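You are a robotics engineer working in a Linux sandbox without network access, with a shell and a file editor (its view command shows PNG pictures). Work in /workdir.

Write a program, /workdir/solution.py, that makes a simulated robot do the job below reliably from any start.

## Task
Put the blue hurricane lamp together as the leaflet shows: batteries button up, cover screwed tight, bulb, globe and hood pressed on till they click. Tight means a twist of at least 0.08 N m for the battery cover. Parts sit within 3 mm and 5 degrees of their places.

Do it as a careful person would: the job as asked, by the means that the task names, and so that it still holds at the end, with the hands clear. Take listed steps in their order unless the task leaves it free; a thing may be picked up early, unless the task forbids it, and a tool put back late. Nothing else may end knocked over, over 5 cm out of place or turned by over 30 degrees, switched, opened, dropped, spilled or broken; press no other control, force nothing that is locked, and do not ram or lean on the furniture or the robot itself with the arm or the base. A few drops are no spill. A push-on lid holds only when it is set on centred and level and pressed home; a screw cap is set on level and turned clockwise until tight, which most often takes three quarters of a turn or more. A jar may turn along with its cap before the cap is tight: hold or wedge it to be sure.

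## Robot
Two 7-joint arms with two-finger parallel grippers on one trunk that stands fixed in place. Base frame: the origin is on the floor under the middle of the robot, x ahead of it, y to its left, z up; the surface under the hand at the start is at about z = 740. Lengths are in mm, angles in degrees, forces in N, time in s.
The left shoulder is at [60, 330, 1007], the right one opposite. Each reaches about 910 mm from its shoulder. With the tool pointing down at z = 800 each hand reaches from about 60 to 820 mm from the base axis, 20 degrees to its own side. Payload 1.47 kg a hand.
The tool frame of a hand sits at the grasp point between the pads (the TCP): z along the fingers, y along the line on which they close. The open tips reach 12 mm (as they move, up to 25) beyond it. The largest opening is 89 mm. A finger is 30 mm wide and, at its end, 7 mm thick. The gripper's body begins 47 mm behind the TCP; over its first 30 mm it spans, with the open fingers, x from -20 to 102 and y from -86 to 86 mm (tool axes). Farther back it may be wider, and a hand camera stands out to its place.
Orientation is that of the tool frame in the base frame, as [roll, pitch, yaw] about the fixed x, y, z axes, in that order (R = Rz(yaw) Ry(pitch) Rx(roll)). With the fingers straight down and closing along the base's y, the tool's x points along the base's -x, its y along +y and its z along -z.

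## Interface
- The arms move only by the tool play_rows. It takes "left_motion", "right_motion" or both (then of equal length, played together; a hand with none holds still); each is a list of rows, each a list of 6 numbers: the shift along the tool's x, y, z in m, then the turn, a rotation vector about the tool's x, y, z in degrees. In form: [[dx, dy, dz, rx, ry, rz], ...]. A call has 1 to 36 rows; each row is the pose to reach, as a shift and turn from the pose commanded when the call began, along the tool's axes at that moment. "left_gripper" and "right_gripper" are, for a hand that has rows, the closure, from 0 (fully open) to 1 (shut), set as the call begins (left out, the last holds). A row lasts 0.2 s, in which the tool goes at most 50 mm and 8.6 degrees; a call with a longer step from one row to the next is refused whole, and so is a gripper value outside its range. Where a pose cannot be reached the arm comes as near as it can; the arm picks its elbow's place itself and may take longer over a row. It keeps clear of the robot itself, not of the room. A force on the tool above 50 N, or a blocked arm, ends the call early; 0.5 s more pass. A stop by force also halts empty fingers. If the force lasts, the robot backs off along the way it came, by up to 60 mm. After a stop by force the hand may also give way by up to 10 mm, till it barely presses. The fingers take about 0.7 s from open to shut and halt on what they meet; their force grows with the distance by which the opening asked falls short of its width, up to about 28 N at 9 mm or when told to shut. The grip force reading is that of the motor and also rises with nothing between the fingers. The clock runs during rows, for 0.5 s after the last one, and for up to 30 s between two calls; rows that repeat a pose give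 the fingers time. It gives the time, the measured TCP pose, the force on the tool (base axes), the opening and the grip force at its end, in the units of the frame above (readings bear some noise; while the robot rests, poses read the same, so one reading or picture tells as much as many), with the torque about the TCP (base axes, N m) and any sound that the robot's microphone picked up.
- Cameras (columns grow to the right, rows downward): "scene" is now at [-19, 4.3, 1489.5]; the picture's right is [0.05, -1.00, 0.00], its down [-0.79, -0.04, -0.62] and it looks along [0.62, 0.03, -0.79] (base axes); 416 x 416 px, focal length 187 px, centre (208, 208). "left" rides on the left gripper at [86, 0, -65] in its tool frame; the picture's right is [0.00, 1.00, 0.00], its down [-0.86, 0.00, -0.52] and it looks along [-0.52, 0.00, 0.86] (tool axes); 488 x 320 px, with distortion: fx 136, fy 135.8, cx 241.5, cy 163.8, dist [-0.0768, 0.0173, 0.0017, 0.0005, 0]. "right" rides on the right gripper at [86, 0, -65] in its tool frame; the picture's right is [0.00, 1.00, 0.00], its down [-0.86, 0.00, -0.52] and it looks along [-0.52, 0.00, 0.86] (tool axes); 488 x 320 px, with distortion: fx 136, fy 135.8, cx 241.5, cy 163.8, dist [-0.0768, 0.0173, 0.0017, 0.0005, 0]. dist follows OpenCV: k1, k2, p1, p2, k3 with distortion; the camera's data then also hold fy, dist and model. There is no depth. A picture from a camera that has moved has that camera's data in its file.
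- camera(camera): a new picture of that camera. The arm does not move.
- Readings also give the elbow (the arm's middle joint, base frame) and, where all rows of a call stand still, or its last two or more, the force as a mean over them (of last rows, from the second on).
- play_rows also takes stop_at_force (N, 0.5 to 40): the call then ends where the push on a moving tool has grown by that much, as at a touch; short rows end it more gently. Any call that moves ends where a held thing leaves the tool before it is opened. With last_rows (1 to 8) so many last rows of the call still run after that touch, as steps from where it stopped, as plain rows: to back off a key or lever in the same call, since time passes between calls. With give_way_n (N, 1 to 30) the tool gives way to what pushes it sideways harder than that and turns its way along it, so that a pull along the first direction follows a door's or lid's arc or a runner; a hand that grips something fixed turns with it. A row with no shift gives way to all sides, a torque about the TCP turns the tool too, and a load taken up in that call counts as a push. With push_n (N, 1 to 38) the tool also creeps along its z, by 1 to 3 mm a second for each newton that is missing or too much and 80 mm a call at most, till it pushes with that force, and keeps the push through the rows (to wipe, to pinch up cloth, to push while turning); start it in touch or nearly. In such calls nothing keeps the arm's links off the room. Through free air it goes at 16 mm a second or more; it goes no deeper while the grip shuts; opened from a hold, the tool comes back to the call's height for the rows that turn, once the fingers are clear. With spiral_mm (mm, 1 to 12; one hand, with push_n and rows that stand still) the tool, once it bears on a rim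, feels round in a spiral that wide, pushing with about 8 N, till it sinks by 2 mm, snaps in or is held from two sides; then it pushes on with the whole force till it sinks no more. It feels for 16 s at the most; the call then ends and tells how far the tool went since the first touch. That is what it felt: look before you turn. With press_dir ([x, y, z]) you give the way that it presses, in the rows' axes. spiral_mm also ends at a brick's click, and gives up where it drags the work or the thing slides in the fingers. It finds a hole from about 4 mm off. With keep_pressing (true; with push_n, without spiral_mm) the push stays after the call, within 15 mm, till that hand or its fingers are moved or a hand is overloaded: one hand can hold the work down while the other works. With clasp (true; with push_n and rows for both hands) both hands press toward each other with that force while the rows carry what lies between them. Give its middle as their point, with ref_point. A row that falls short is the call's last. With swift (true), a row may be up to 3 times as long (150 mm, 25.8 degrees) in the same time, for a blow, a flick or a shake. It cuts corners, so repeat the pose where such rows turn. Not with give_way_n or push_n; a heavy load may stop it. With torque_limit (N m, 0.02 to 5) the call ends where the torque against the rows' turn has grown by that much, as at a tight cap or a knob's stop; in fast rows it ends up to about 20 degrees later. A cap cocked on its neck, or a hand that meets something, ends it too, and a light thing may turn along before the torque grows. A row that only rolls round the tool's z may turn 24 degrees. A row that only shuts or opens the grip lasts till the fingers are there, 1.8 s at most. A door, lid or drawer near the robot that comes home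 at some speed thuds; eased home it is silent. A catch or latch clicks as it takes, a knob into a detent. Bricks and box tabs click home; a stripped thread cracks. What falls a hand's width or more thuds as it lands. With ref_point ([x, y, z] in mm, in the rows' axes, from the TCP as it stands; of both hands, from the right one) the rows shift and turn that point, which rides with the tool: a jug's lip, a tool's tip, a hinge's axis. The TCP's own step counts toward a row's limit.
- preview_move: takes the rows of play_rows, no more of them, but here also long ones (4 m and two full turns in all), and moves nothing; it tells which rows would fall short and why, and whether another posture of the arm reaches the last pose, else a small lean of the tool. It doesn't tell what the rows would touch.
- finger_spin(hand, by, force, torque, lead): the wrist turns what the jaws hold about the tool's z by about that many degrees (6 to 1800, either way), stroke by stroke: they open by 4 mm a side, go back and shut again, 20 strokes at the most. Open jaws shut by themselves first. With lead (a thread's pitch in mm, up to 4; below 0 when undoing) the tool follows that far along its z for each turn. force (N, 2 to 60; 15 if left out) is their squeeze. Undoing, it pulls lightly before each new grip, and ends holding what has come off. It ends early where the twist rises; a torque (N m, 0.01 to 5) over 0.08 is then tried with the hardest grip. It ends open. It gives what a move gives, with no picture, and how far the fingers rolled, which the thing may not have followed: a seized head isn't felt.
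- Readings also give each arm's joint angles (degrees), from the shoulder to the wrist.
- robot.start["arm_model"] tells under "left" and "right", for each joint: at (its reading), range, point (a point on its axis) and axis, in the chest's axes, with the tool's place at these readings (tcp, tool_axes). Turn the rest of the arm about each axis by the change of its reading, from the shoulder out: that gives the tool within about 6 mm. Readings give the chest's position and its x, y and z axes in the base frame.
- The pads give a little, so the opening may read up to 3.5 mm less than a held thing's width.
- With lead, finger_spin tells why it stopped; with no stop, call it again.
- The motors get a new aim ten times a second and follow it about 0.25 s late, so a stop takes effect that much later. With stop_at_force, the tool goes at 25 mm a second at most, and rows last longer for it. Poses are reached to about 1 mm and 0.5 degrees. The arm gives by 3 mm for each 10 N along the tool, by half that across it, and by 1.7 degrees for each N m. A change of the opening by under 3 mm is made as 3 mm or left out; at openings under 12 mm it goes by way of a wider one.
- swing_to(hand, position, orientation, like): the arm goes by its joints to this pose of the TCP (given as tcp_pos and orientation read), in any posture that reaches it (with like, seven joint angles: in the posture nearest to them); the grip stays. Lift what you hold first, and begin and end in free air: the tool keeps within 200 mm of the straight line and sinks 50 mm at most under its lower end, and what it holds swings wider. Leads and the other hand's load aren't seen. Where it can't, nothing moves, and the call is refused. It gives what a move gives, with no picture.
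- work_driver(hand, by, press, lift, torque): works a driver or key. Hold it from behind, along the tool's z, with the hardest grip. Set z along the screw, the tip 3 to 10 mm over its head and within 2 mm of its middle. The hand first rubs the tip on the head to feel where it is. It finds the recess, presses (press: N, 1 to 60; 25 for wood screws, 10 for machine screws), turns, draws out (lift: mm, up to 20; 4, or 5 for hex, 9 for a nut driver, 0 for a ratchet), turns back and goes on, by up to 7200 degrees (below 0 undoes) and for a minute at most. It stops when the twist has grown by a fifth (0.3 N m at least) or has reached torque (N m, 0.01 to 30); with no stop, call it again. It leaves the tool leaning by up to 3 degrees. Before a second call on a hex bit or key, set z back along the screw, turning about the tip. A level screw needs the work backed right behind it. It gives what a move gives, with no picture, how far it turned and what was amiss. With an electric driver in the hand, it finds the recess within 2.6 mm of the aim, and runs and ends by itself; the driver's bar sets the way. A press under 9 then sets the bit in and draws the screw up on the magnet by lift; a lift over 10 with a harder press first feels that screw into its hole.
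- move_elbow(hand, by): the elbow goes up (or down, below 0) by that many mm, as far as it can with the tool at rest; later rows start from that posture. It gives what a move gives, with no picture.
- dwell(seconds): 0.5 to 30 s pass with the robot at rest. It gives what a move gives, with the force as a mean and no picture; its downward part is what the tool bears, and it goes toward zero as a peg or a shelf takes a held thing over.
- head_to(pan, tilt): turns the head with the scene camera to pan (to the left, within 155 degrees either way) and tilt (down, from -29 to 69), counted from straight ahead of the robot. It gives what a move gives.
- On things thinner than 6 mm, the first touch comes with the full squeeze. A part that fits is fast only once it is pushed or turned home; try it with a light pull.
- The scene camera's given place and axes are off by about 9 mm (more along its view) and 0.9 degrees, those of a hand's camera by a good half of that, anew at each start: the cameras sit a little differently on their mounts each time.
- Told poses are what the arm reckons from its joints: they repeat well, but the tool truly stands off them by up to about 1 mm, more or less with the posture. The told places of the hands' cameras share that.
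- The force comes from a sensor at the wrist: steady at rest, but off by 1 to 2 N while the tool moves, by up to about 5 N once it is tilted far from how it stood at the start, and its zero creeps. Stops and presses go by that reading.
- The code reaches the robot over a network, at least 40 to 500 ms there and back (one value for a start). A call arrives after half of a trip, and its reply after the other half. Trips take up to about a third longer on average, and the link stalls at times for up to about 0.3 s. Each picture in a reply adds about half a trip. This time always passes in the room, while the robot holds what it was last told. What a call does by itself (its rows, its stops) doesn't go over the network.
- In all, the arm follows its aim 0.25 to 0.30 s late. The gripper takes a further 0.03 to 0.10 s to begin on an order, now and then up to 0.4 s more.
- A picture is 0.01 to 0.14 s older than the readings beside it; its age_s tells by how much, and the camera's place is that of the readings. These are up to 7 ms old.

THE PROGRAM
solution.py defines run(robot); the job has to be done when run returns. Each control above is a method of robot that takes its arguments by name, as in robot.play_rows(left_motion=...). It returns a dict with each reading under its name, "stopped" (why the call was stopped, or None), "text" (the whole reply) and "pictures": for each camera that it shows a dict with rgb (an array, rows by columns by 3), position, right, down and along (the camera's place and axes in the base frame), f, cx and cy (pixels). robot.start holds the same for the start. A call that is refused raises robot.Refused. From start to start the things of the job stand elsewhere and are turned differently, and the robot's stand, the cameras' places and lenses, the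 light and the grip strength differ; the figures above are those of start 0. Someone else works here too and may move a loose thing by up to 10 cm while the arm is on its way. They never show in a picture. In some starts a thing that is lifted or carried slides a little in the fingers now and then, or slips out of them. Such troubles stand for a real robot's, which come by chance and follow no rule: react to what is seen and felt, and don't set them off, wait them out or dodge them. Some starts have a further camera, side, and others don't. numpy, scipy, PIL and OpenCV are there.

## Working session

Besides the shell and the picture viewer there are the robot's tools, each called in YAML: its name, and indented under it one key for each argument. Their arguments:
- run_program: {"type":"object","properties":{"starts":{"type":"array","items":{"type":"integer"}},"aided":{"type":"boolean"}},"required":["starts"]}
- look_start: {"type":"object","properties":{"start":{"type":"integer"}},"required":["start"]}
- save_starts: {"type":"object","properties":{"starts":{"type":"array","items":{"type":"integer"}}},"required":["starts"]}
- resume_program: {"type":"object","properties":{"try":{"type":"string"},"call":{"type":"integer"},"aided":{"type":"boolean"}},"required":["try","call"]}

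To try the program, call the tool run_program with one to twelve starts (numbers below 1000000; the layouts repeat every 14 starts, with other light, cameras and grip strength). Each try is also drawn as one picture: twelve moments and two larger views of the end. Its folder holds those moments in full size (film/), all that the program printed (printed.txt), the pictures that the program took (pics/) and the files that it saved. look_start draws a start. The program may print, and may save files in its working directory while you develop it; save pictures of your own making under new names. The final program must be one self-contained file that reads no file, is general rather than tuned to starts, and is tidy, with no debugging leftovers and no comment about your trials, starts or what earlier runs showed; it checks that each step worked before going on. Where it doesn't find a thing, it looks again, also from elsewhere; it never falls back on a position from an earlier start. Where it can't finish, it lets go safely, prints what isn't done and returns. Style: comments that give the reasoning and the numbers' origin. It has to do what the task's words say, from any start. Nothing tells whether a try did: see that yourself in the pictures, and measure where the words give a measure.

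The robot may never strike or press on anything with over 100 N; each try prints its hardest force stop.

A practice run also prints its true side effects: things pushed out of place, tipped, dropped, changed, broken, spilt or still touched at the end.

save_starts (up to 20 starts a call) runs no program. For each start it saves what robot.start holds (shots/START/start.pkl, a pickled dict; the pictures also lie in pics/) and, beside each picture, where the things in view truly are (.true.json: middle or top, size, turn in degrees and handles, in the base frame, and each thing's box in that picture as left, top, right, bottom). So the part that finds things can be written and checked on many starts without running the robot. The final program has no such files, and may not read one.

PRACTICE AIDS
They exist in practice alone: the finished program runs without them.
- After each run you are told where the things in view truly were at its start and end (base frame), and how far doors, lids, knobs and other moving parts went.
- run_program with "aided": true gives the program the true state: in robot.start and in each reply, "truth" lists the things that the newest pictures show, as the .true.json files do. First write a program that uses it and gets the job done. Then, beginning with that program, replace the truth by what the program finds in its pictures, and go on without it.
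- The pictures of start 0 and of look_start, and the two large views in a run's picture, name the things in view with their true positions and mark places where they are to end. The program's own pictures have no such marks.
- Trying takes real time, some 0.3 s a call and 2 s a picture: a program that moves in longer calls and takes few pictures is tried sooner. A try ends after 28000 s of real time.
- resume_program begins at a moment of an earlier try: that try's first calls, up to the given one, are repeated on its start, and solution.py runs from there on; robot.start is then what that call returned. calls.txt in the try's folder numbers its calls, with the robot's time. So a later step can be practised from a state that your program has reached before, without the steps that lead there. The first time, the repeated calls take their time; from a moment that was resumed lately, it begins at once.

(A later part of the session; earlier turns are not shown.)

```bash
cd /workdir; cat src/p6_job.py
```

```text
# ------------------------------------------------------------------------------ the job

# Nothing on the table is taller than the leaflet (265 mm), so this is safe before any look.
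UNSEEN = np.full(CELLS.shape[:2], TABLE + 270)
# Distant pictures leave a mount 2 to 3 mm off along the view; each close one may trim it.
MOUNT_TRIM = np.array([1.5, 1.5, 1.5, 0.03, 0.03, 0.03])
# Where each hand looks from: x, y from the middle of the work toward its side, and twist.
VANTAGES = [(540, 230, 90), (610, 80, 0), (510, 0, -80), (560, 160, -130)]
# Where to try next after missing a hole, in mm across and along the jaws: a lattice as fine as
# the holes' play. It reaches farther across, where a part can slide and a picture tells least.
# The first place comes again after its six neighbours, in case it was the hole after all.
HOPS = sorted(((2.2 * (i + j / 2), 1.9 * j) for i in range(-3, 4) for j in (-1, 0, 1)),
              key=lambda hop: np.hypot(hop[0] / 1.3, hop[1]) or 2.5)
ERRANDS_PER_STEP = 8


class Job:
    def __init__(self, robot):
        self.arms = [Arm(robot, "left"), Arm(robot, "right")]
        self.to_do = list(LEAFLET)
        self.wells = [pose(well, spin(UP * bearing(well))) for well in WELLS]
        self.lamp, self.loose = Part(BASE, np.eye(4)), []
        self.relief, self.table = UNSEEN, None
        self.calibrated = self.surveyed = False
        self.errands = self.setbacks = 0

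    @property
    def parts(self):
        return [self.lamp, *self.loose]

    def terrain(self, without=None):
        relief = self.relief
        if without in self.loose and self.setbacks > 2:
            # What seems to lie right by the part may be a mere shadow, and the fingers feel
            # their way down in any case.
            near = np.linalg.norm(CELLS - without.middle[:2], axis=-1) < 60
            relief = np.where(near & (relief <= TABLE + 20), TABLE, relief)
        return Terrain(relief, [part for part in self.parts if part is not without])

    def travel(self, arm, goal, terrain=None):
        points = body(arm.grip) if arm.grip else hand_points(round(float(arm.read("width"))))
        arm.follow(arm.route(arm.tool, goal, terrain or self.terrain(), points))

    def go_home(self, arm):
        self.travel(arm, arm.home)
        arm.reset_posture()

    # ---- finding things

    def tour(self, arm, lap):
        """Pictures of the table from above; each further lap takes them from elsewhere."""
        views, terrain, points = [], Terrain(UNSEEN, []), hand_points(FULL_OPENING)
        for x, y, twist in VANTAGES:
            place = np.array([x - 70 * lap, 90 + y * arm.side, 1060])
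            camera = bearing(place - arm.shoulder) + twist * arm.side * (-1) ** lap
            # The camera looks 31 degrees off the fingers; the tilt takes back some of that.
            goal = above(facing(place, camera, spin(UP * camera) @ [0, -10, 0]), terrain, points)
            way = arm.route(arm.tool, goal, terrain, points)
            if arm.can_follow(way):
                arm.follow(way)
                views.append(arm.look())
        self.go_home(arm)
        return views

    def calibrate(self, views):
        """Finds how the cameras sit on their mounts from the three large blue parts, which
        must come out at the same places on the table in all pictures."""
        mounts, marks = [arm.mount for arm in self.arms], []
        for mount in mounts:
            mount[:] = 0
        for shape in (BASE, COVER, HOOD):
            marks += [part for part in guesses(views, shape, marks, slack=5) if apart(part, marks)][:1]
        fit(views, marks, reaches=(10, 8, 8, 6, 6, 4, 4, 3), mounts=mounts)
        for view in views:
            view.mask_hand()

    def survey(self):
        """Finds the lamp, the loose parts and what else is on the table."""
        wanted = Counter([self.lamp.shape] + [step.shape for step in self.to_do])
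        views = []
        # A part agrees by about 0.8, less where it glints or lies against something. So the
        # more pictures there are, the less it has to stand out.
        for lap, margin in enumerate((0.08, 0.05, 0.02)):
            for arm in self.arms:
                views += self.tour(arm, lap)
            if not self.calibrated:
                self.calibrate(views)
            table, found = table_top(views), []
            # The large and the colourful first, as they then explain part of the pictures;
            # and twice, since of two parts side by side only one may stand out at first.
            for shape in [self.lamp.shape, COVER, HOOD, BATTERY, GLOBE, BULB] * 2:
                if count := wanted[shape] - sum(part.shape is shape for part in found):
                    found += find(views, shape, count, found, table,
                                  self.parts if self.calibrated else (), margin)
            if len(found) == wanted.total():
                break
        found.sort(key=lambda part: part.shape is not self.lamp.shape)
        if not found or found[0].shape is not self.lamp.shape:
            raise Setback("the lamp's base is not to be seen")
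        fit(views, found, reaches=(3, 2, 2),
            mounts=[] if self.calibrated else [arm.mount for arm in self.arms])
        self.lamp, *self.loose = found
        self.table, self.relief = table, survey_relief(views, table, found)
        self.calibrated = self.surveyed = True

    def check_surroundings(self, view, known):
        """Any part close by and in plain view has to be where it was last seen."""
        for part in self.parts:
            sight = part.middle - view.frame[:3, 3]
            if np.linalg.norm(sight) < 300 and view.shows(part.hull, view.project(part.hull)).all():
                edges = view.edges(part, known)
                if len(edges.points) > 30 and view.scan(edges, SHIFTS[4:-4, 4:-4]).max() < 0.25:
                    raise Setback(f"the {part.shape.name} is no longer where it was")

    def sight(self, arm, part=None):
        """Corrects the place of a part on the table, and that of the one in the hand, from
        one picture: the camera's own error is then the same for both. Tells whether enough
        of the former was in view."""
        view, load = arm.look(), arm.load if arm.grip else None
        known = [*self.parts, load] if load else self.parts
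        if part and len(view.edges(part, known).points) < (30 if load else 10):
            part = None
        targets, play = [target for target in (part, load) if target], {}
        if part:
            nudge(view, part, known, SHIFTS)
        if load:
            axes, freedom = play[load] = in_hand(view, load)
            nudge(view, load, known, SHIFTS / 2 * (freedom[:3] > 1) @ axes.T)
        fit([view], targets, [other for other in known if other not in targets], play=play)
        # Against the room instead of the table, a pale part may show too poorly to go by.
        if load and agreement([view], load, known) > 0.45:
            arm.grip = arm.grip._replace(held=inverse(arm.tool) @ load.frame)
        # From close by, parts and look-alikes alike agree by a tenth less than from above.
        if part and agreement([view], part, known) < part.shape.mimic - 0.07:
            raise Setback(f"the {part.shape.name} is no longer where it was")
        if part and not load:
            fit([view], [part], known, (4, 3, 2), mounts=[arm.mount], mount_play=MOUNT_TRIM)
        if self.surveyed:
            self.check_surroundings(view, known)
        return part is not None

    # ---- choosing what to do

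    def best_first(self, options):
        """By cost; after setbacks with some chance in it, so as not to repeat the same try."""
        chance = np.random.default_rng(self.setbacks).random(len(options)) * self.setbacks
        return [options[k] for k in np.argsort([option.cost for option in options] + chance)][:20]

    def seats(self, step):
        if step.shape is BATTERY:
            return [self.lamp.frame @ well for well in self.wells]
        return turns(shifted(self.lamp.frame, UP * step.seat))

    def deliveries(self, step):
        """Each arm and grip that can put the part on the lamp, with its best ways to do so."""
        terrain = self.terrain(without=self.lamp)
        return [(arm, grip, puts) for arm in self.arms for grip in step.grips
                if (puts := holds(arm, grip, self.seats(step), terrain)[:4])]

    def direct(self, part, deliveries, terrain):
        return [Errand(pick.cost + put.cost, arm, part, grip, pick, put)
                for arm, grip, puts in deliveries
                for pick in holds(arm, grip, turns(part.frame), terrain)[:4] for put in puts]

    def stopovers(self, step, terrain):
        """Ways for the part to rest on bare table where both arms reach well, each with the
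        cost of going on from there. Failing a way on, more upright counts as progress."""
        shape, deliveries, found = step.shape, self.deliveries(step), []
        room = ndimage.distance_transform_edt(self.table & (terrain.levels[0] <= TABLE)) * CELL
        # Round things roll, so they are better kept 200 mm from the table's edges.
        peril = np.maximum(200 - ndimage.distance_transform_edt(self.table) * CELL, 0)
        merit = np.minimum(room, 90) - 0.4 * np.linalg.norm(CELLS - (500, 20), axis=-1) - 0.6 * peril
        merit[room < np.hypot(shape.radius, shape.height / 2) + 10] = -np.inf
        for _ in range(4):
            place = CELLS.reshape(-1, 2)[merit.argmax()]
            if merit.max() == -np.inf:
                break
            merit[np.linalg.norm(CELLS - place, axis=-1) < 70] = -np.inf
            for tilt, headings in shape.rests:
                # Nothing is stood on its head, nor the bulb on its pin.
                for heading in headings[::2] if tilt < 180 and (tilt or shape is not BULB) else ():
                    part = Part.resting(shape, place, heading, tilt)
                    costs = [errand.cost for errand in self.direct(part, deliveries, terrain)]
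                    found.append((min(costs, default=100 + tilt) + peril[cell_of(place)] / 50, part))
        return found

    def set_downs(self, arm, grip, stopovers, terrain):
        """These end 4 mm over the table, as the fingertips may reach as low as the part."""
        return [hold._replace(cost=hold.cost + onward) for onward, part in stopovers
                for hold in holds(arm, grip, turns(shifted(part.frame, 4 * UP)), terrain)[:1]]

    def indirect(self, part, step, terrain):
        stopovers, found = self.stopovers(step, terrain), []
        for arm, grip in itertools.product(self.arms, step.grips + step.spares):
            if picks := holds(arm, grip, turns(part.frame), terrain)[:2]:
                puts = sorted(self.set_downs(arm, grip, stopovers, terrain), key=lambda put: put.cost)
                found += [Errand(pick.cost + put.cost, arm, part, grip, pick, put)
                          for pick in picks for put in puts[:2]]
        return found

    def choose(self, step):
        """What to fetch and how: straight to the lamp if possible, else to a stopover, from
        where the other hand or a better grip takes it on."""
        parts = [(part, self.terrain(without=part)) for part in self.loose if part.shape is step.shape]
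        if not parts:
            raise Setback(f"the {step.shape.name} is not to be seen")
        whole, deliveries = self.terrain(), self.deliveries(step)
        for straight in (True, False):
            options = [errand for part, terrain in parts
                       for errand in (self.direct(part, deliveries, terrain) if straight
                                      else self.indirect(part, step, terrain))]
            for errand in self.best_first(options):
                if feasible(errand.arm, [(errand.pick.tool, hand_points(errand.grip.opening)),
                                         (errand.put.tool, body(errand.grip))], whole):
                    return errand
        raise Setback(f"neither hand can take the {step.shape.name} as it lies")

    def first_feasible(self, arm, options):
        terrain = self.terrain()
        return next((hold for hold in self.best_first(options)
                     if feasible(arm, [(hold.tool, body(arm.grip))], terrain)), None)

    # ---- handling

    def pick_up(self, errand):
        _, arm, part, grip, pick, _ = errand
        in_part, terrain = inverse(part.frame) @ pick.tool, self.terrain()
        arm.set_opening(grip.opening)
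        hover = above(pick.tool, terrain, hand_points(grip.opening))
        self.travel(arm, hover)
        self.sight(arm, part)
        goal = part.frame @ in_part
        arm.follow([shifted(goal, UP * (hover[2, 3] - goal[2, 3]))])
        # The fingers pass the part on both sides: any touch on the way down is a surprise.
        if arm.feel(goal) and arm.tool[2, 3] > goal[2, 3] + 2.5:
            raise Setback(f"the fingers met something on the way down to the {part.shape.name}")
        arm.set_opening(0)
        if abs(arm.read("width") - grip.width) > 4:
            arm.set_opening(grip.opening)
            raise Setback(f"the {arm.hand} hand has missed the {part.shape.name}")
        self.loose.remove(part)
        arm.grip = grip._replace(width=round(float(arm.read("width")), 1))
        arm.rise(40)
        self.sight(arm)

    def let_go(self, arm):
        arm.ease()
        part, opening = arm.load, arm.grip.opening
        arm.set_opening(opening)
        return part

    def set_down(self, arm, step):
        """Puts what the hand holds on bare table."""
        terrain = self.terrain()
        put = self.first_feasible(
            arm, self.set_downs(arm, arm.grip, self.stopovers(step, terrain), terrain))
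        if put is None:
            raise Setback(f"there is no place to set the {step.shape.name} down")
        self.travel(arm, above(put.tool, terrain, body(arm.grip)))
        self.sight(arm)
        goal = put.frame @ inverse(arm.grip.held)
        arm.follow([shifted(goal, UP * (arm.tool[2, 3] - goal[2, 3]))])
        arm.tare()
        if not arm.feel(shifted(goal, 8 * UP)):
            arm.lower(shifted(goal, -14 * UP))
        if arm.tool[2, 3] > goal[2, 3] + 6:
            raise Setback(f"something is in the way of the {step.shape.name}")
        part = self.let_go(arm)
        self.loose.append(Part.resting(part.shape, part.middle, bearing(put.frame[:3, 2]),
                                       lean(put.frame[:3, 2])))

    # ---- putting on

    def gap(self, arm, step):
        """How far the part in the hand still is above its seat."""
        return arm.load.frame[2, 3] - TABLE - step.seat

    def land(self, arm, step, seat):
        """Lines the part up over its seat (a frame in the lamp's) and lowers it to a touch."""
        def tool(height):
            return shifted(self.lamp.frame @ seat @ inverse(arm.grip.held), UP * (height - step.seat))

        terrain = self.terrain()
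        hover = tool(step.rim + 60)
        # If the part hides the lamp, the camera gets to see past it once the hand draws back.
        for back in (0, 70):
            place = shifted(hover, -back * unit(hover[:3, 0] * (1, 1, 0)))
            self.travel(arm, above(place, terrain, body(arm.grip)), terrain)
            if self.sight(arm, self.lamp):
                break
        arm.follow([tool(arm.load.frame[2, 3] - TABLE)])
        if not arm.feel(tool(step.rim + 12)):
            # From this near, the picture is good to half a millimetre.
            self.sight(arm, self.lamp)
            arm.follow([tool(step.rim + 8)])
        arm.tare()
        arm.lower(tool(step.seat - 12))

    def slide_in(self, arm, step):
        """A battery or the bulb's pin sinks freely into its hole from about 1.5 mm off. From the
        rim it hops from place to place, since sliding would drag the base along or swivel the
        bulb in the fingers. A battery keeps within the 5 mm to its neighbours."""
        landed, depth = arm.tool, step.rim - step.seat
        jaws = unit(landed[:3, 1] * (1, 1, 0))
        hops, highest = HOPS[:11] if step.shape is BATTERY else HOPS[:], self.gap(arm, step)
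        # Rims lie 11 mm or more over the seats, a latch holds a part 2 mm over it. Between the
        # two lies the mark for being in; the rim as it was felt is a second one.
        while (gap := self.gap(arm, step)) > max(7, highest - 0.7 * depth):
            if not hops or gap > depth + 10:
                return False
            highest, lift = max(highest, gap), max(depth - gap, 0) + 9
            across, along = hops.pop(0)
            lifted = shifted(arm.tool, UP * lift)
            aside = shifted(landed, across * np.cross(jaws, UP) + along * jaws)
            aside[2, 3] = lifted[2, 3]
            arm.follow([lifted, aside])
            arm.lower(shifted(aside, -UP * (gap + lift + 12)))
        # The wells' floor is 7 mm over the table: a battery that gets lower has missed the base.
        return step.shape is not BATTERY or gap > -4

    def screw_on(self, arm, step):
        """The thread has a pitch of 4 mm and takes two turns, so the cover lands 8 mm high
        and a twist that rises much sooner means it is cocked. The twist asked is nearly twice
        the 0.08 N m required, and half of what would turn the loaded base on the table."""
        if self.gap(arm, step) > 18:
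            return False
        arm.ease(to=2)
        reply = arm.call("finger_spin", hand=arm.hand, by=1080, force=30, torque=0.15, lead=4)
        rolled = abs(reply["fingers rolled"])
        if "twist" in (reply["stopped"] or "") and rolled > 450:
            return True
        arm.call("finger_spin", hand=arm.hand, by=-rolled - 90, force=30, lead=-4)
        arm.play([arm.tool], **{f"{arm.hand}_gripper": 1})
        return False

    def press_on(self, arm, step):
        """The latches take about 16 N; from 25 N on, a part begins to slide in the fingers."""
        gap, depth = self.gap(arm, step), step.rim - step.seat
        if gap > depth + 10 or step.shape is BULB and not self.slide_in(arm, step):
            return False
        # A light spiral takes the globe or the hood off the rim; a firm push there would tip
        # them in the fingers. Within the seat it would only drag the lamp about.
        if step.shape is not BULB and gap > depth / 2 + 1:
            arm.press(8, spiral_mm=5)
        clicks = arm.clicks
        for force in (24, 30):
            arm.press(force)
            arm.ease()
            if arm.clicks > clicks:
                return True
        return arm.holds_fast()

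    def put_on(self, arm, step, frame):
        seat = inverse(self.lamp.frame) @ frame
        fasten = {BATTERY: self.slide_in, COVER: self.screw_on}.get(step.shape, self.press_on)
        # What fails twice probably sits askew in the fingers, and needs a fresh grip.
        for _ in range(2):
            self.land(arm, step, seat)
            if fasten(arm, step):
                break
            print(f"The {step.shape.name} has not gone home.")
        else:
            raise Setback(f"the {step.shape.name} won't go home")
        self.let_go(arm)
        self.lamp.shape = self.lamp.shape.joined(step.shape, seat[:3, 3])
        self.wells = [well for well in self.wells if np.linalg.norm(well[:3, 3] - seat[:3, 3]) > 5]
        self.to_do.pop(0)
        self.errands = self.setbacks = 0

    def advance(self):
        """One errand toward the next step of the leaflet."""
        step = self.to_do[0]
        self.errands += 1
        if not self.surveyed:
            self.survey()
        errand = self.choose(step)
        arm = errand.arm
        self.pick_up(errand)
        # A grip that is none of the step's own may still do, but only these are known to
        # keep the hand clear of the lamp.
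        put = None
        if any(abs(inverse(grip.held) @ arm.grip.held - np.eye(4))[:3, :3].max() < 0.3
               for grip in step.grips):
            put = self.first_feasible(
                arm, holds(arm, arm.grip, self.seats(step), self.terrain(without=self.lamp)))
        if put:
            self.put_on(arm, step, put.frame)
        else:
            self.set_down(arm, step)
        self.go_home(arm)

    def recover(self):
        """After a setback: hands empty and out of the way, and nothing taken as known."""
        self.setbacks += 1
        self.surveyed = False
        for arm in self.arms:
            for _ in range(2):
                with contextlib.suppress(Setback, arm.robot.Refused):
                    if arm.grip:
                        self.set_down(arm, self.to_do[0])
            with contextlib.suppress(Setback, arm.robot.Refused):
                if arm.grip:
                    arm.feel(shifted(arm.tool, UP * (TABLE - arm.load.hull[:, 2].min())))
                    arm.set_opening(arm.grip.opening)
                self.go_home(arm)
                arm.set_opening(FULL_OPENING)


def run(robot):
    job = Job(robot)
    for arm in job.arms:
        arm.reset_posture()
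    while job.to_do and job.errands < ERRANDS_PER_STEP:
        try:
            job.advance()
        except (Setback, robot.Refused) as trouble:
            print(f"Setback: {trouble}.")
            job.recover()
    if job.to_do:
        print("Not done:", ", ".join(step.shape.name for step in job.to_do))
    else:
        print("The lamp is put together.")
```

```bash
cd /workdir; cat src/p4_arm.py src/p5_plan.py
```

```text
# ------------------------------------------------------------------------------ the arms

DOWN = np.diag([1.0, -1.0, -1.0])
GIVE = 0.6  # mm per N by which a blocked tool lags behind its aim, at the least


class Setback(Exception):
    """A step went otherwise than planned: look again and retry."""


def facing(place, camera, tilt=(0, 0, 0)):
    """A tool pose with the fingers down and the camera at this bearing, then tilted."""
    return pose(place, spin(tilt) @ spin(UP * camera) @ DOWN)


def between(start, end, step, turn):
    """Poses along the straight way from start to end, at most step mm and turn degrees apart."""
    shift, rotation = end[:3, 3] - start[:3, 3], rotvec(end[:3, :3] @ start[:3, :3].T)
    count = int(max(np.linalg.norm(shift) / step, np.linalg.norm(rotation) / turn)) + 1
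    return [pose(start[:3, 3] + share * shift, spin(share * rotation) @ start[:3, :3])
            for share in np.arange(1, count + 1) / count]


class Arm:
    """One arm. Moves are reckoned from the measured pose, so no error builds up."""

    def __init__(self, robot, hand):
        self.robot, self.hand, self.readings = robot, hand, dict(robot.start)
        self.side = 1 if hand == "left" else -1
        self.shoulder = np.array([60, 330 * self.side, 1007])
        # High up on its own side of the work, which lies a little left of the robot's middle.
        self.home = facing([380, 75 + 405 * self.side, 1090], -90 * self.side)
        self.mount = np.zeros(6)
        self.grip = None
        self.clicks = 0
        self.unloaded = 0.0

    def read(self, name):
        return np.array(self.readings[f"{self.hand}_{name}"], float)

    @property
    def tool(self):
        turn = Rotation.from_euler("xyz", self.read("orientation"), degrees=True)
        return pose(self.read("tcp_pos"), turn.as_matrix())

    @property
    def load(self):
        return Part(self.grip.shape, self.tool @ self.grip.held)

    def call(self, control, **arguments):
        reply = getattr(self.robot, control)(**arguments)
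        self.readings.update(reply)
        self.clicks += "snap" in str(reply.get("heard"))
        return reply

    def look(self):
        picture = self.call("camera", camera=self.hand)["pictures"][self.hand]
        return View(picture, self.tool, float(self.read("width")), self.mount)

    # ---- reach

    def wrist(self, tool):
        """From the shoulder to where the last joint's axis passes the one before it."""
        return tool[:3, 3] - 247 * tool[:3, 2] - self.shoulder

    def attitude(self, tool):
        """The tool's tilt from straight down (a rotation vector) and its twist, which is 0
        with the camera facing away from the shoulder, in the middle of the last joint's range."""
        tilt = unit(np.cross(-UP, tool[:3, 2])) * lean(-tool[:3, 2])
        return tilt, wrap(bearing(spin(-tilt) @ tool[:3, 0]) - bearing(self.wrist(tool)))

    def strain(self, tool):
        """A cost that grows toward the limits of the arm, inf beyond them. By the arm's model
        the sixth joint lies 76 mm off the tool's axis and at most 649 mm from the shoulder."""
        wrist, slope = self.wrist(tool), lean(-tool[:3, 2])
        stretch = np.hypot(wrist @ tool[:3, 2], np.linalg.norm(np.cross(wrist, tool[:3, 2])) - 76)
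        if stretch > 640 or slope > 65:
            return np.inf
        twist = abs(self.attitude(tool)[1])
        return ((stretch - 450) / 150) ** 4 + (twist / 120) ** 4 + (slope / 50) ** 2 \
            if twist < 155 else np.inf

    def route(self, start, goal, terrain, body):
        """The corners of a way to the goal, high enough for the body (points in the tool
        frame). Tilt and twist change evenly, so the wrist never winds through its limit."""
        (tilt0, twist0), (tilt1, twist1) = self.attitude(start), self.attitude(goal)
        way = []
        count = int(abs(twist1 - twist0) / 45 + np.linalg.norm(goal[:3, 3] - start[:3, 3]) / 200)
        for share in np.linspace(0, 1, count + 2):
            place = start[:3, 3] + share * (goal[:3, 3] - start[:3, 3])
            tilt = tilt0 + share * (tilt1 - tilt0)
            outward = bearing(self.wrist(facing(place, 0, tilt)))
            way.append(facing(place, outward + twist0 + share * (twist1 - twist0), tilt))
        lifts = [(terrain.lift(carry(tool, body)), tool[2, 3])
                 for a, b in zip(way, way[1:]) for tool in [a, *between(a, b, 20, 8)]]
        floor = max([height + lift for lift, height in lifts if lift > 0], default=0)
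        return [shifted(tool, UP * max(floor - tool[2, 3], 0)) for tool in way] + [goal]

    def rows(self, poses):
        here = inverse(self.tool)
        return {f"{self.hand}_motion": [[*(step[:3, 3] / 1000).tolist(), *rotvec(step[:3, :3]).tolist()]
                                        for step in (here @ tool for tool in poses)]}

    def can_follow(self, corners):
        try:
            return "every row is in reach" in self.robot.preview_move(**self.rows(corners))["text"]
        except self.robot.Refused:
            return False

    # ---- moves

    def play(self, poses, **options):
        """Plays the poses as rows; tells why they were stopped, if they were."""
        reply = self.call("play_rows", **self.rows(poses), **options)
        if self.grip and self.read("width") < self.grip.width - 5:
            name, self.grip = self.grip.shape.name, None
            raise Setback(f"the {name} has slipped out of the {self.hand} hand")
        return reply["stopped"]

    def follow(self, corners):
        """Through free air, in steps well under a row's limits of 50 mm and 8.6 degrees."""
        poses = [tool for a, b in zip([self.tool, *corners], corners) for tool in between(a, b, 35, 7)]
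        for first in range(0, len(poses), 30):
            stretch = poses[first:first + 30]
            stopped = self.play(between(self.tool, stretch[0], 40, 8) + stretch[1:] + stretch[-1:])
            if stopped or np.linalg.norm(self.tool[:3, 3] - stretch[-1][:3, 3]) > 12:
                raise Setback(f"the {self.hand} arm fell short ({stopped or 'out of reach'})")

    def feel(self, goal, step=5, force=5):
        """Moves toward the goal no farther than to a touch; tells whether there was one."""
        poses = between(self.tool, goal, step, 4)
        return any(self.play(poses[first:first + 30], stop_at_force=force)
                   for first in range(0, len(poses), 30))

    def lower(self, goal):
        """Feels down to the goal till the load rests on something; a graze stops it only once."""
        for _ in range(4):
            height = self.tool[2, 3]
            if not self.feel(goal, step=2, force=4) or height - self.tool[2, 3] < 0.6:
                break

    def press(self, force, **options):
        """From a touch, presses straight down with this force."""
        self.play([self.tool] * 12, push_n=force, press_dir=(-self.tool[2, :3]).tolist(), **options)

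    def rise(self, height):
        self.play(between(self.tool, shifted(self.tool, UP * height), 15, 7))

    def push(self):
        """The upward force on the tool at rest, counted from the last tare."""
        self.play([self.tool] * 2)
        return self.read("mean force")[2] - self.unloaded

    def tare(self):
        """Just before a touch: the sensor's zero drifts, and it shifts with the tool's tilt."""
        self.unloaded += self.push()

    def ease(self, to=0):
        """Takes the push or pull off the work, or the hand would spring as it opens. Up to
        1.5 N of what is felt is merely the weight of a part that now rests on something."""
        for _ in range(4):
            excess = self.push() - to
            if -1.5 < excess < 2.5:
                break
            self.rise(GIVE * np.clip(excess, -30, 30))

    def holds_fast(self):
        """A light pull: a loose part comes along, a latched one holds the hand back."""
        for _ in range(3):
            self.rise(3)
            if self.push() < -3:
                return True
        return False

    def set_opening(self, width):
        self.grip = None
        self.play([self.tool], **{f"{self.hand}_gripper": 1 - width / FULL_OPENING})

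    def reset_posture(self):
        """At home, brings the elbow back up: long rows leave it wherever they happen to."""
        angles = Rotation.from_matrix(self.home[:3, :3]).as_euler("xyz", degrees=True)
        for raised in (0, 20, 40):
            try:
                return self.call("swing_to", hand=self.hand, orientation=angles.tolist(),
                                 position=(self.home[:3, 3] + UP * raised).tolist(),
                                 like=[0, 0, 0, 110, 0, 70, -90])
            except self.robot.Refused:
                continue


# ------------------------------------------------------------------------------ grips

# held is the part's frame in the tool frame, with its x on the side where the pads have
# their bulk; width is the opening on the part, opening that on the way there.
Grip = namedtuple("Grip", "shape held width opening")


def pinches(shape, width, opening, slant, height, x, inset, by_the_ends=False):
    """The two grips, with the camera on either side, in which the tool is slanted from the
    part's axis and that axis, at this height, passes the pads at x and inset from the tips."""
    rotation = spin([0, slant, 0]) @ DOWN @ spin([90 * by_the_ends, 0, 0])
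    held = pose([x, 0, fingertip(width) - inset] - height * rotation[:, 2], rotation)
    return [Grip(shape, pose([0, 0, 0], spin(UP * turn)) @ held, width, opening) for turn in (0, 180)]


def from_above(shape, width, opening, tips, slants=(0,), aside=0):
    """With the lowest corner of the 30 mm wide pads at tips over the part's foot."""
    return [grip for slant in slants for angle in [np.radians(slant)]
            for grip in pinches(shape, width, opening, slant,
                                tips + 12 * np.cos(angle) + 15 * np.sin(angle), -aside, 12)]


def from_the_side(shape, width, opening, depth, heights, by_the_ends=False):
    """With the pads' foremost corner at depth beyond the axis; heights maps slants to where
    they pinch. By the ends, the fingers close along the axis instead of across it."""
    grips = []
    for slant, height in heights.items():
        sine, cosine = np.sin(np.radians(slant)), np.cos(np.radians(slant))
        # The more the tool leans, the nearer the pinch comes to that corner.
        x = -12 * cosine
        inset = (depth - (15 - abs(x)) * abs(cosine)) / sine
        grips += pinches(shape, width, opening, slant, height, x, inset, by_the_ends)
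    return grips


# seat: the height of the part's foot over the lamp's when it is home; rim: that at which it
# lands if it misses. grips serve to put it on; spares only to move or turn it on the table.
# A lying part is taken at a slant of 50 degrees, so that the hand leans by 40 degrees on the
# table and by 50 over the lamp, and needs no second grip to stand it up.
Step = namedtuple("Step", "shape seat rim grips spares")
# The wells leave 5 mm between batteries, so the fingers pass the others 4 mm farther out.
BATTERY_IN = Step(BATTERY, 7, 40, from_above(BATTERY, 32.8, 48, 40, aside=4),
                  from_above(BATTERY, 32.8, 48, 30, [25])
                  + from_the_side(BATTERY, 32.8, 58, 13, {50: 45, 70: 30, 90: 30, 110: 30, 130: 15}))
# The cover is too wide for the hand: it is held by its socket, over the ring round that.
COVER_ON = Step(COVER, 30, 40, from_above(COVER, 31, 48, 52), from_above(COVER, 31, 48, 51, [20]))
BULB_ON = Step(BULB, 84.5, 96,
               from_the_side(BULB, 22.5, 40, 9, {50: 36}) + from_above(BULB, 22.5, 40, 24),
               from_the_side(BULB, 22.5, 40, 9, dict.fromkeys([70, 90, 110, 130], 34))
               + from_the_side(BULB, 22, 40, 9, dict.fromkeys([50, 70, 90, 110, 130], 20))
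               + from_the_side(BULB, 51, 66, 9, dict.fromkeys(range(60, 121, 15), 25.5), True))
GLOBE_ON = Step(GLOBE, 73.5, 80,
                from_the_side(GLOBE, 58, 78, 16, {50: 59}) + from_above(GLOBE, 58, 78, 52, [0, 20]),
                from_the_side(GLOBE, 58, 78, 16, {70: 45, 90: 42, 110: 40, 130: 26}))
HOOD_ON = Step(HOOD, 151, 160, from_above(HOOD, 33.4, 50, 24, [0, 25]), [])
LEAFLET = [BATTERY_IN] * 3 + [COVER_ON, BULB_ON, GLOBE_ON, HOOD_ON]


def turns(frame):
    """A round part's frame in all its equivalent turns about its axis."""
    return [frame @ pose([0, 0, 0], spin(UP * angle)) for angle in range(0, 360, 15)]


def body(grip):
    """The hand with a part in it, as points in the tool frame."""
    return np.vstack([hand_points(grip.width), carry(grip.held, grip.shape.hull)])


def above(tool, terrain, points):
    """The tool raised straight up until the points are free to travel."""
    return shifted(tool, UP * max(terrain.lift(carry(tool, points)), 0))


# ------------------------------------------------------------------------------ planning

# One way to have the hand at a part: its cost, the part's frame and the tool's pose.
Hold = namedtuple("Hold", "cost frame tool")
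Errand = namedtuple("Errand", "cost arm part grip pick put")


def holds(arm, grip, frames, terrain):
    """The cheapest ways for the arm to hold a part at one of these frames."""
    hand = np.vstack([hand_points(grip.width), hand_points(grip.opening)])
    found = []
    for frame in frames:
        tool = frame @ inverse(grip.held)
        cost = arm.strain(tool)
        if cost < np.inf:
            cost = max(cost, arm.strain(shifted(tool, 70 * UP))) + terrain.crowding(carry(tool, hand))
            found.append(Hold(cost, frame, tool))
    return sorted((hold for hold in found if hold.cost < np.inf), key=lambda hold: hold.cost)


def feasible(arm, stops, terrain):
    """Whether the robot itself says that the arm can go down to each (tool pose, body) in
    turn, and on a little, since the last look shifts a pose by some millimetres."""
    corners = [arm.tool]
    for tool, points in stops:
        hover = shifted(tool, UP * max(terrain.lift(carry(tool, points)), 70))
        outward = 5 * unit(arm.wrist(tool) * (1, 1, 0))
        corners += arm.route(corners[-1], hover, terrain, points) + [shifted(tool, outward), hover]
    return arm.can_follow(corners[1:])
```

```bash
cd /workdir; cat src/p1_model.py
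```

```text
import contextlib
import functools
import itertools
from collections import Counter, namedtuple

import cv2
import numpy as np
from scipy import ndimage
from scipy.spatial.transform import Rotation

# ------------------------------------------------------------------------------ poses

TABLE = 740.0
UP = np.array([0.0, 0.0, 1.0])


def unit(v):
    v = np.asarray(v, float)
    return v / np.maximum(np.linalg.norm(v, axis=-1, keepdims=True), 1e-12)


def spin(degrees):
    """The rotation matrix of a rotation vector."""
    return Rotation.from_rotvec(np.array(degrees, float), degrees=True).as_matrix()


def rotvec(matrix):
    return Rotation.from_matrix(matrix).as_rotvec(degrees=True)


def pose(position, rotation=np.eye(3)):
    result = np.eye(4)
    result[:3, :3], result[:3, 3] = rotation, position
    return result


def inverse(frame):
    return pose(-frame[:3, :3].T @ frame[:3, 3], frame[:3, :3].T)


def carry(frame, points):
    return np.asarray(points, float) @ frame[:3, :3].T + frame[:3, 3]


def shifted(frame, by):
    """The frame moved along the base's axes."""
    return pose(frame[:3, 3] + by, frame[:3, :3])


def bearing(v):
    return np.degrees(np.arctan2(v[1], v[0]))


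def wrap(degrees):
    return (degrees + 180) % 360 - 180


def lean(axis):
    """How far a direction is from straight up, in degrees."""
    return np.degrees(np.arccos(np.clip(axis[2], -1, 1)))


# ------------------------------------------------------------------------------ the parts

WOOD, BLUE, DARK, BLACK, YELLOW, PALE, UNKNOWN = range(7)


class Shape:
    """A body made of turned pieces. A piece is the (x, y) of its axis and a profile of
    (radius, height, material from here to the next point), from the foot up. Holes are
    (x, y, radius, height) in flat faces; rests are (tilt, headings to try) on a table.
    mimic is how well other things can agree with its outline in pictures from above."""

    def __init__(self, name, colour, rests, pieces, holes=(), mimic=0.38):
        self.name, self.colour, self.rests = name, colour, rests
        self.holes, self.mimic = holes, mimic
        self.pieces = [(at, np.array(profile, float)) for at, profile in pieces]
        self.cones = np.array([(*at, *a[:2], *b[:2], a[2]) for at, profile in self.pieces
                               for a, b in zip(profile, profile[1:])])
        self.radius = self.cones[:, 2].max()
        self.height = self.cones[:, 3].max()
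        ring = np.exp(2j * np.pi * np.arange(16) / 16)
        self.hull = np.array([(x + r * q.real, y + r * q.imag, z)
                              for x, y, r, z in self.cones[:, :4] for q in ring])

    def joined(self, other, at):
        """This shape with another one standing on it, foot at the given place."""
        added = [(at[:2], profile + (0, at[2], 0)) for _, profile in other.pieces]
        return Shape(self.name, self.colour, self.rests, self.pieces + added, self.holes)

    def cast(self, eye, rays):
        """Range to, and material of, the first surface along each ray (inf for a miss)."""
        x, y, r0, z0, r1, z1, material = self.cones.T
        x, y = eye[0] - x, eye[1] - y
        dx, dy, dz = rays.T[..., None]
        flat = z0 == z1
        slope = (r1 - r0) / np.where(flat, 1, z1 - z0)
        r_eye = r0 + slope * (eye[2] - z0)
        a = dx * dx + dy * dy - (slope * dz) ** 2
        b = x * dx + y * dy - r_eye * slope * dz
        with np.errstate(invalid="ignore", divide="ignore"):
            t = (z0 - eye[2]) / dz
            r = np.hypot(x + t * dx, y + t * dy)
            hit = flat & (t > 0) & ((r - r0) * (r - r1) <= 0)
            for hx, hy, hr, hz in self.holes:
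                hit &= (z0 != hz) | (np.hypot(eye[0] - hx + t * dx, eye[1] - hy + t * dy) > hr)
            first = np.where(hit, t, np.inf)
            root = np.sqrt(b * b - a * (x * x + y * y - r_eye * r_eye))
            for t in ((-b - root) / a, (-b + root) / a):
                z = eye[2] + t * dz
                hit = ~flat & (t > 0) & (t < first) & ((z - z0) * (z - z1) <= 0)
                first = np.where(hit, t, first)
        return first.min(1), material[first.argmin(1)].astype(int)

    def outline(self, eye, step):
        """Points and tangents of the contours and changes of material seen from the eye."""
        found = []
        for (x, y), profile in self.pieces:
            r, z, material = profile.T
            dr, dz = np.diff(r), np.diff(z)
            toward = np.arctan2(eye[1] - y, eye[0] - x)
            # Stretch k faces the eye at an angle where across[k] cos(angle - toward) > along[k].
            across = dz * np.hypot(eye[0] - x, eye[1] - y)
            along = dr * (eye[2] - z[:-1]) + dz * r[:-1]
            for k in range(len(r)):
                angle = np.linspace(0, 2 * np.pi, int(2 * np.pi * r[k] / step), endpoint=False)
                if 0 < k < len(r) - 1:
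                    below, above = (across[j] * np.cos(angle - toward) > along[j]
                                    for j in (k - 1, k))
                    angle = angle[(below != above) | below & (material[k] != material[k - 1])]
                c, s, o = np.cos(angle), np.sin(angle), 0 * angle
                found.append([x + r[k] * c, y + r[k] * s, z[k] + o, -s, c, o])
                if k < len(r) - 1 and abs(along[k]) < abs(across[k]):
                    count = round(np.hypot(dr[k], dz[k]) / step)
                    t = (np.arange(count) + 0.5) / max(count, 1)
                    for side in (-1, 1):
                        angle = toward + side * np.arccos(along[k] / across[k])
                        c, s, o, radius = np.cos(angle), np.sin(angle), 0 * t, r[k] + t * dr[k]
                        found.append([x + radius * c, y + radius * s, z[k] + t * dz[k],
                                      dr[k] * c + o, dr[k] * s + o, dz[k] + o])
        found = np.hstack(found).T
        return found[:, :3], unit(found[:, 3:])


def turned(name, colour, tilts, profile, **more):
    rests = [(tilt, range(0, 360, 15) if tilt % 180 else [0]) for tilt in tilts]
    return Shape(name, colour, rests, [((0, 0), profile)], **more)


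# The parts' profiles in mm, measured in calibrated close-up pictures of them.
WELLS = [np.array([21.9 * np.cos(a), 21.9 * np.sin(a), 7.0]) for a in np.radians([0, 120, 240])]
BASE = Shape("base", BLUE, [(0, range(0, 360, 15))],
             [((0, 0), [(0, 0, BLUE), (55, 0, BLUE), (55, 11, BLUE), (48.8, 28, BLUE),
                        (42.4, 28, DARK), (42.4, 40, DARK), (0, 40, DARK)])]
             + [(well[:2], [(17, 40, BLACK), (17, 7, BLACK), (6.2, 7, PALE), (0, 7, PALE)])
                for well in WELLS],
             holes=[(*well[:2], 17, 40) for well in WELLS])
BATTERY = turned("battery", YELLOW, (0, 90, 180), [
    (0, 0, UNKNOWN), (16.4, 0, YELLOW), (16.4, 40, DARK), (16.4, 57.5, PALE), (15.5, 59.5, PALE),
    (0, 59.5, PALE)])
COVER = turned("cover", BLUE, (0,), [
    (0, 0, BLUE), (47.9, 0, BLUE), (47.1, 39, BLUE), (43, 43, BLUE), (33.8, 43, BLUE),
    (33.8, 50, PALE), (30.5, 50, BLUE), (30.5, 43, BLUE), (15.1, 43, DARK), (15.1, 66, DARK),
    (6.2, 66, BLACK), (6.2, 54, BLACK), (0, 54, BLACK)])
# A stretch of any pale stick looks much like the bulb, and a thick one a little like the globe.
BULB = turned("bulb", PALE, (88, 0), [
    (0, 0, PALE), (5, 0, PALE), (5, 11.5, PALE), (10.6, 11.5, PALE), (10.6, 25, PALE),
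    (11.6, 35.5, PALE), (9.1, 45.5, PALE), (3.2, 50, PALE), (0, 51, PALE)], mimic=0.65)
GLOBE = turned("globe", PALE, (90, 0, 180), [
    (26.5, 0, DARK), (29, 0, DARK), (29, 14.4, PALE), (29, 85, PALE), (26.5, 85, PALE),
    (26.5, 0, PALE)], mimic=0.53)
HOOD = turned("hood", BLUE, (0,), [
    (0, 0, BLUE), (41.8, 0, BLUE), (41.8, 7, BLUE), (35.3, 12, BLUE), (28.3, 16, BLUE),
    (20.5, 20, BLUE), (14.5, 22, DARK), (14.5, 41, DARK), (16.7, 41, DARK), (16.7, 43.5, DARK),
    (8, 47, DARK), (0, 47, DARK)])


class Part:
    """A shape at a pose in the base frame: origin at its foot, z along its axis."""

    def __init__(self, shape, frame):
        self.shape, self.frame = shape, frame

    @classmethod
    def resting(cls, shape, place, heading, tilt):
        """On the table with its middle over the place, leaning toward the heading."""
        rotation = spin(UP * heading) @ spin([0, tilt, 0])
        foot = np.append(place[:2], 0) - rotation[:, 2] * shape.height / 2
        foot[2] = TABLE - (shape.hull @ rotation[2]).min()
        return cls(shape, pose(foot, rotation))

    @property
    def axis(self):
        return self.frame[:3, 2]

    @property
    def middle(self):
        return carry(self.frame, [0, 0, self.shape.height / 2])

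    @property
    def hull(self):
        return carry(self.frame, self.shape.hull)

    def cast(self, eye, rays):
        return self.shape.cast(carry(inverse(self.frame), eye), rays @ self.frame[:3, :3])


# ------------------------------------------------------------------------------ the hand

FULL_OPENING = 88.8


def fingertip(width):
    """How far the tips reach beyond the TCP: they swing on 55 mm links, 12 mm when open."""
    return np.sqrt(55 ** 2 - (35.5 - (FULL_OPENING - width) / 2) ** 2) - 30


def hand_boxes(width):
    """Boxes (low corner, high corner) in the tool frame that hold the hand; the camera last."""
    tip, face = fingertip(width), width / 2
    finger = np.array([[(-15, face, tip - 15), (15, face + 7, tip)],
                       [(-15, face, tip - 45), (15, face + 13, tip - 15)],
                       [(-16, face, tip - 60), (16, face + 22, tip - 38)],
                       [(-17, face, tip - 70), (17, face + 35, tip - 50)],
                       [(-18, 0, -90), (18, face + 43, tip - 64)]])
    body = [[(-36, -50, -160), (36, 50, -47)], [(-45, -45, -290), (45, 45, -160)],
            [(30, -16, -120), (104, 16, -60)]]
    return np.concatenate([finger, np.sort(finger * (1, -1, 1), axis=1), body])


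@functools.cache
def hand_points(width):
    """Points on the faces of those boxes, at most 8 mm apart."""
    points = []
    for low, high in hand_boxes(width):
        axes = [np.linspace(a, b, int((b - a) // 8) + 2) for a, b in zip(low, high)]
        grid = np.stack(np.meshgrid(*axes), -1).reshape(-1, 3)
        points.append(grid[((grid == low) | (grid == high)).any(1)])
    return np.vstack(points)
```

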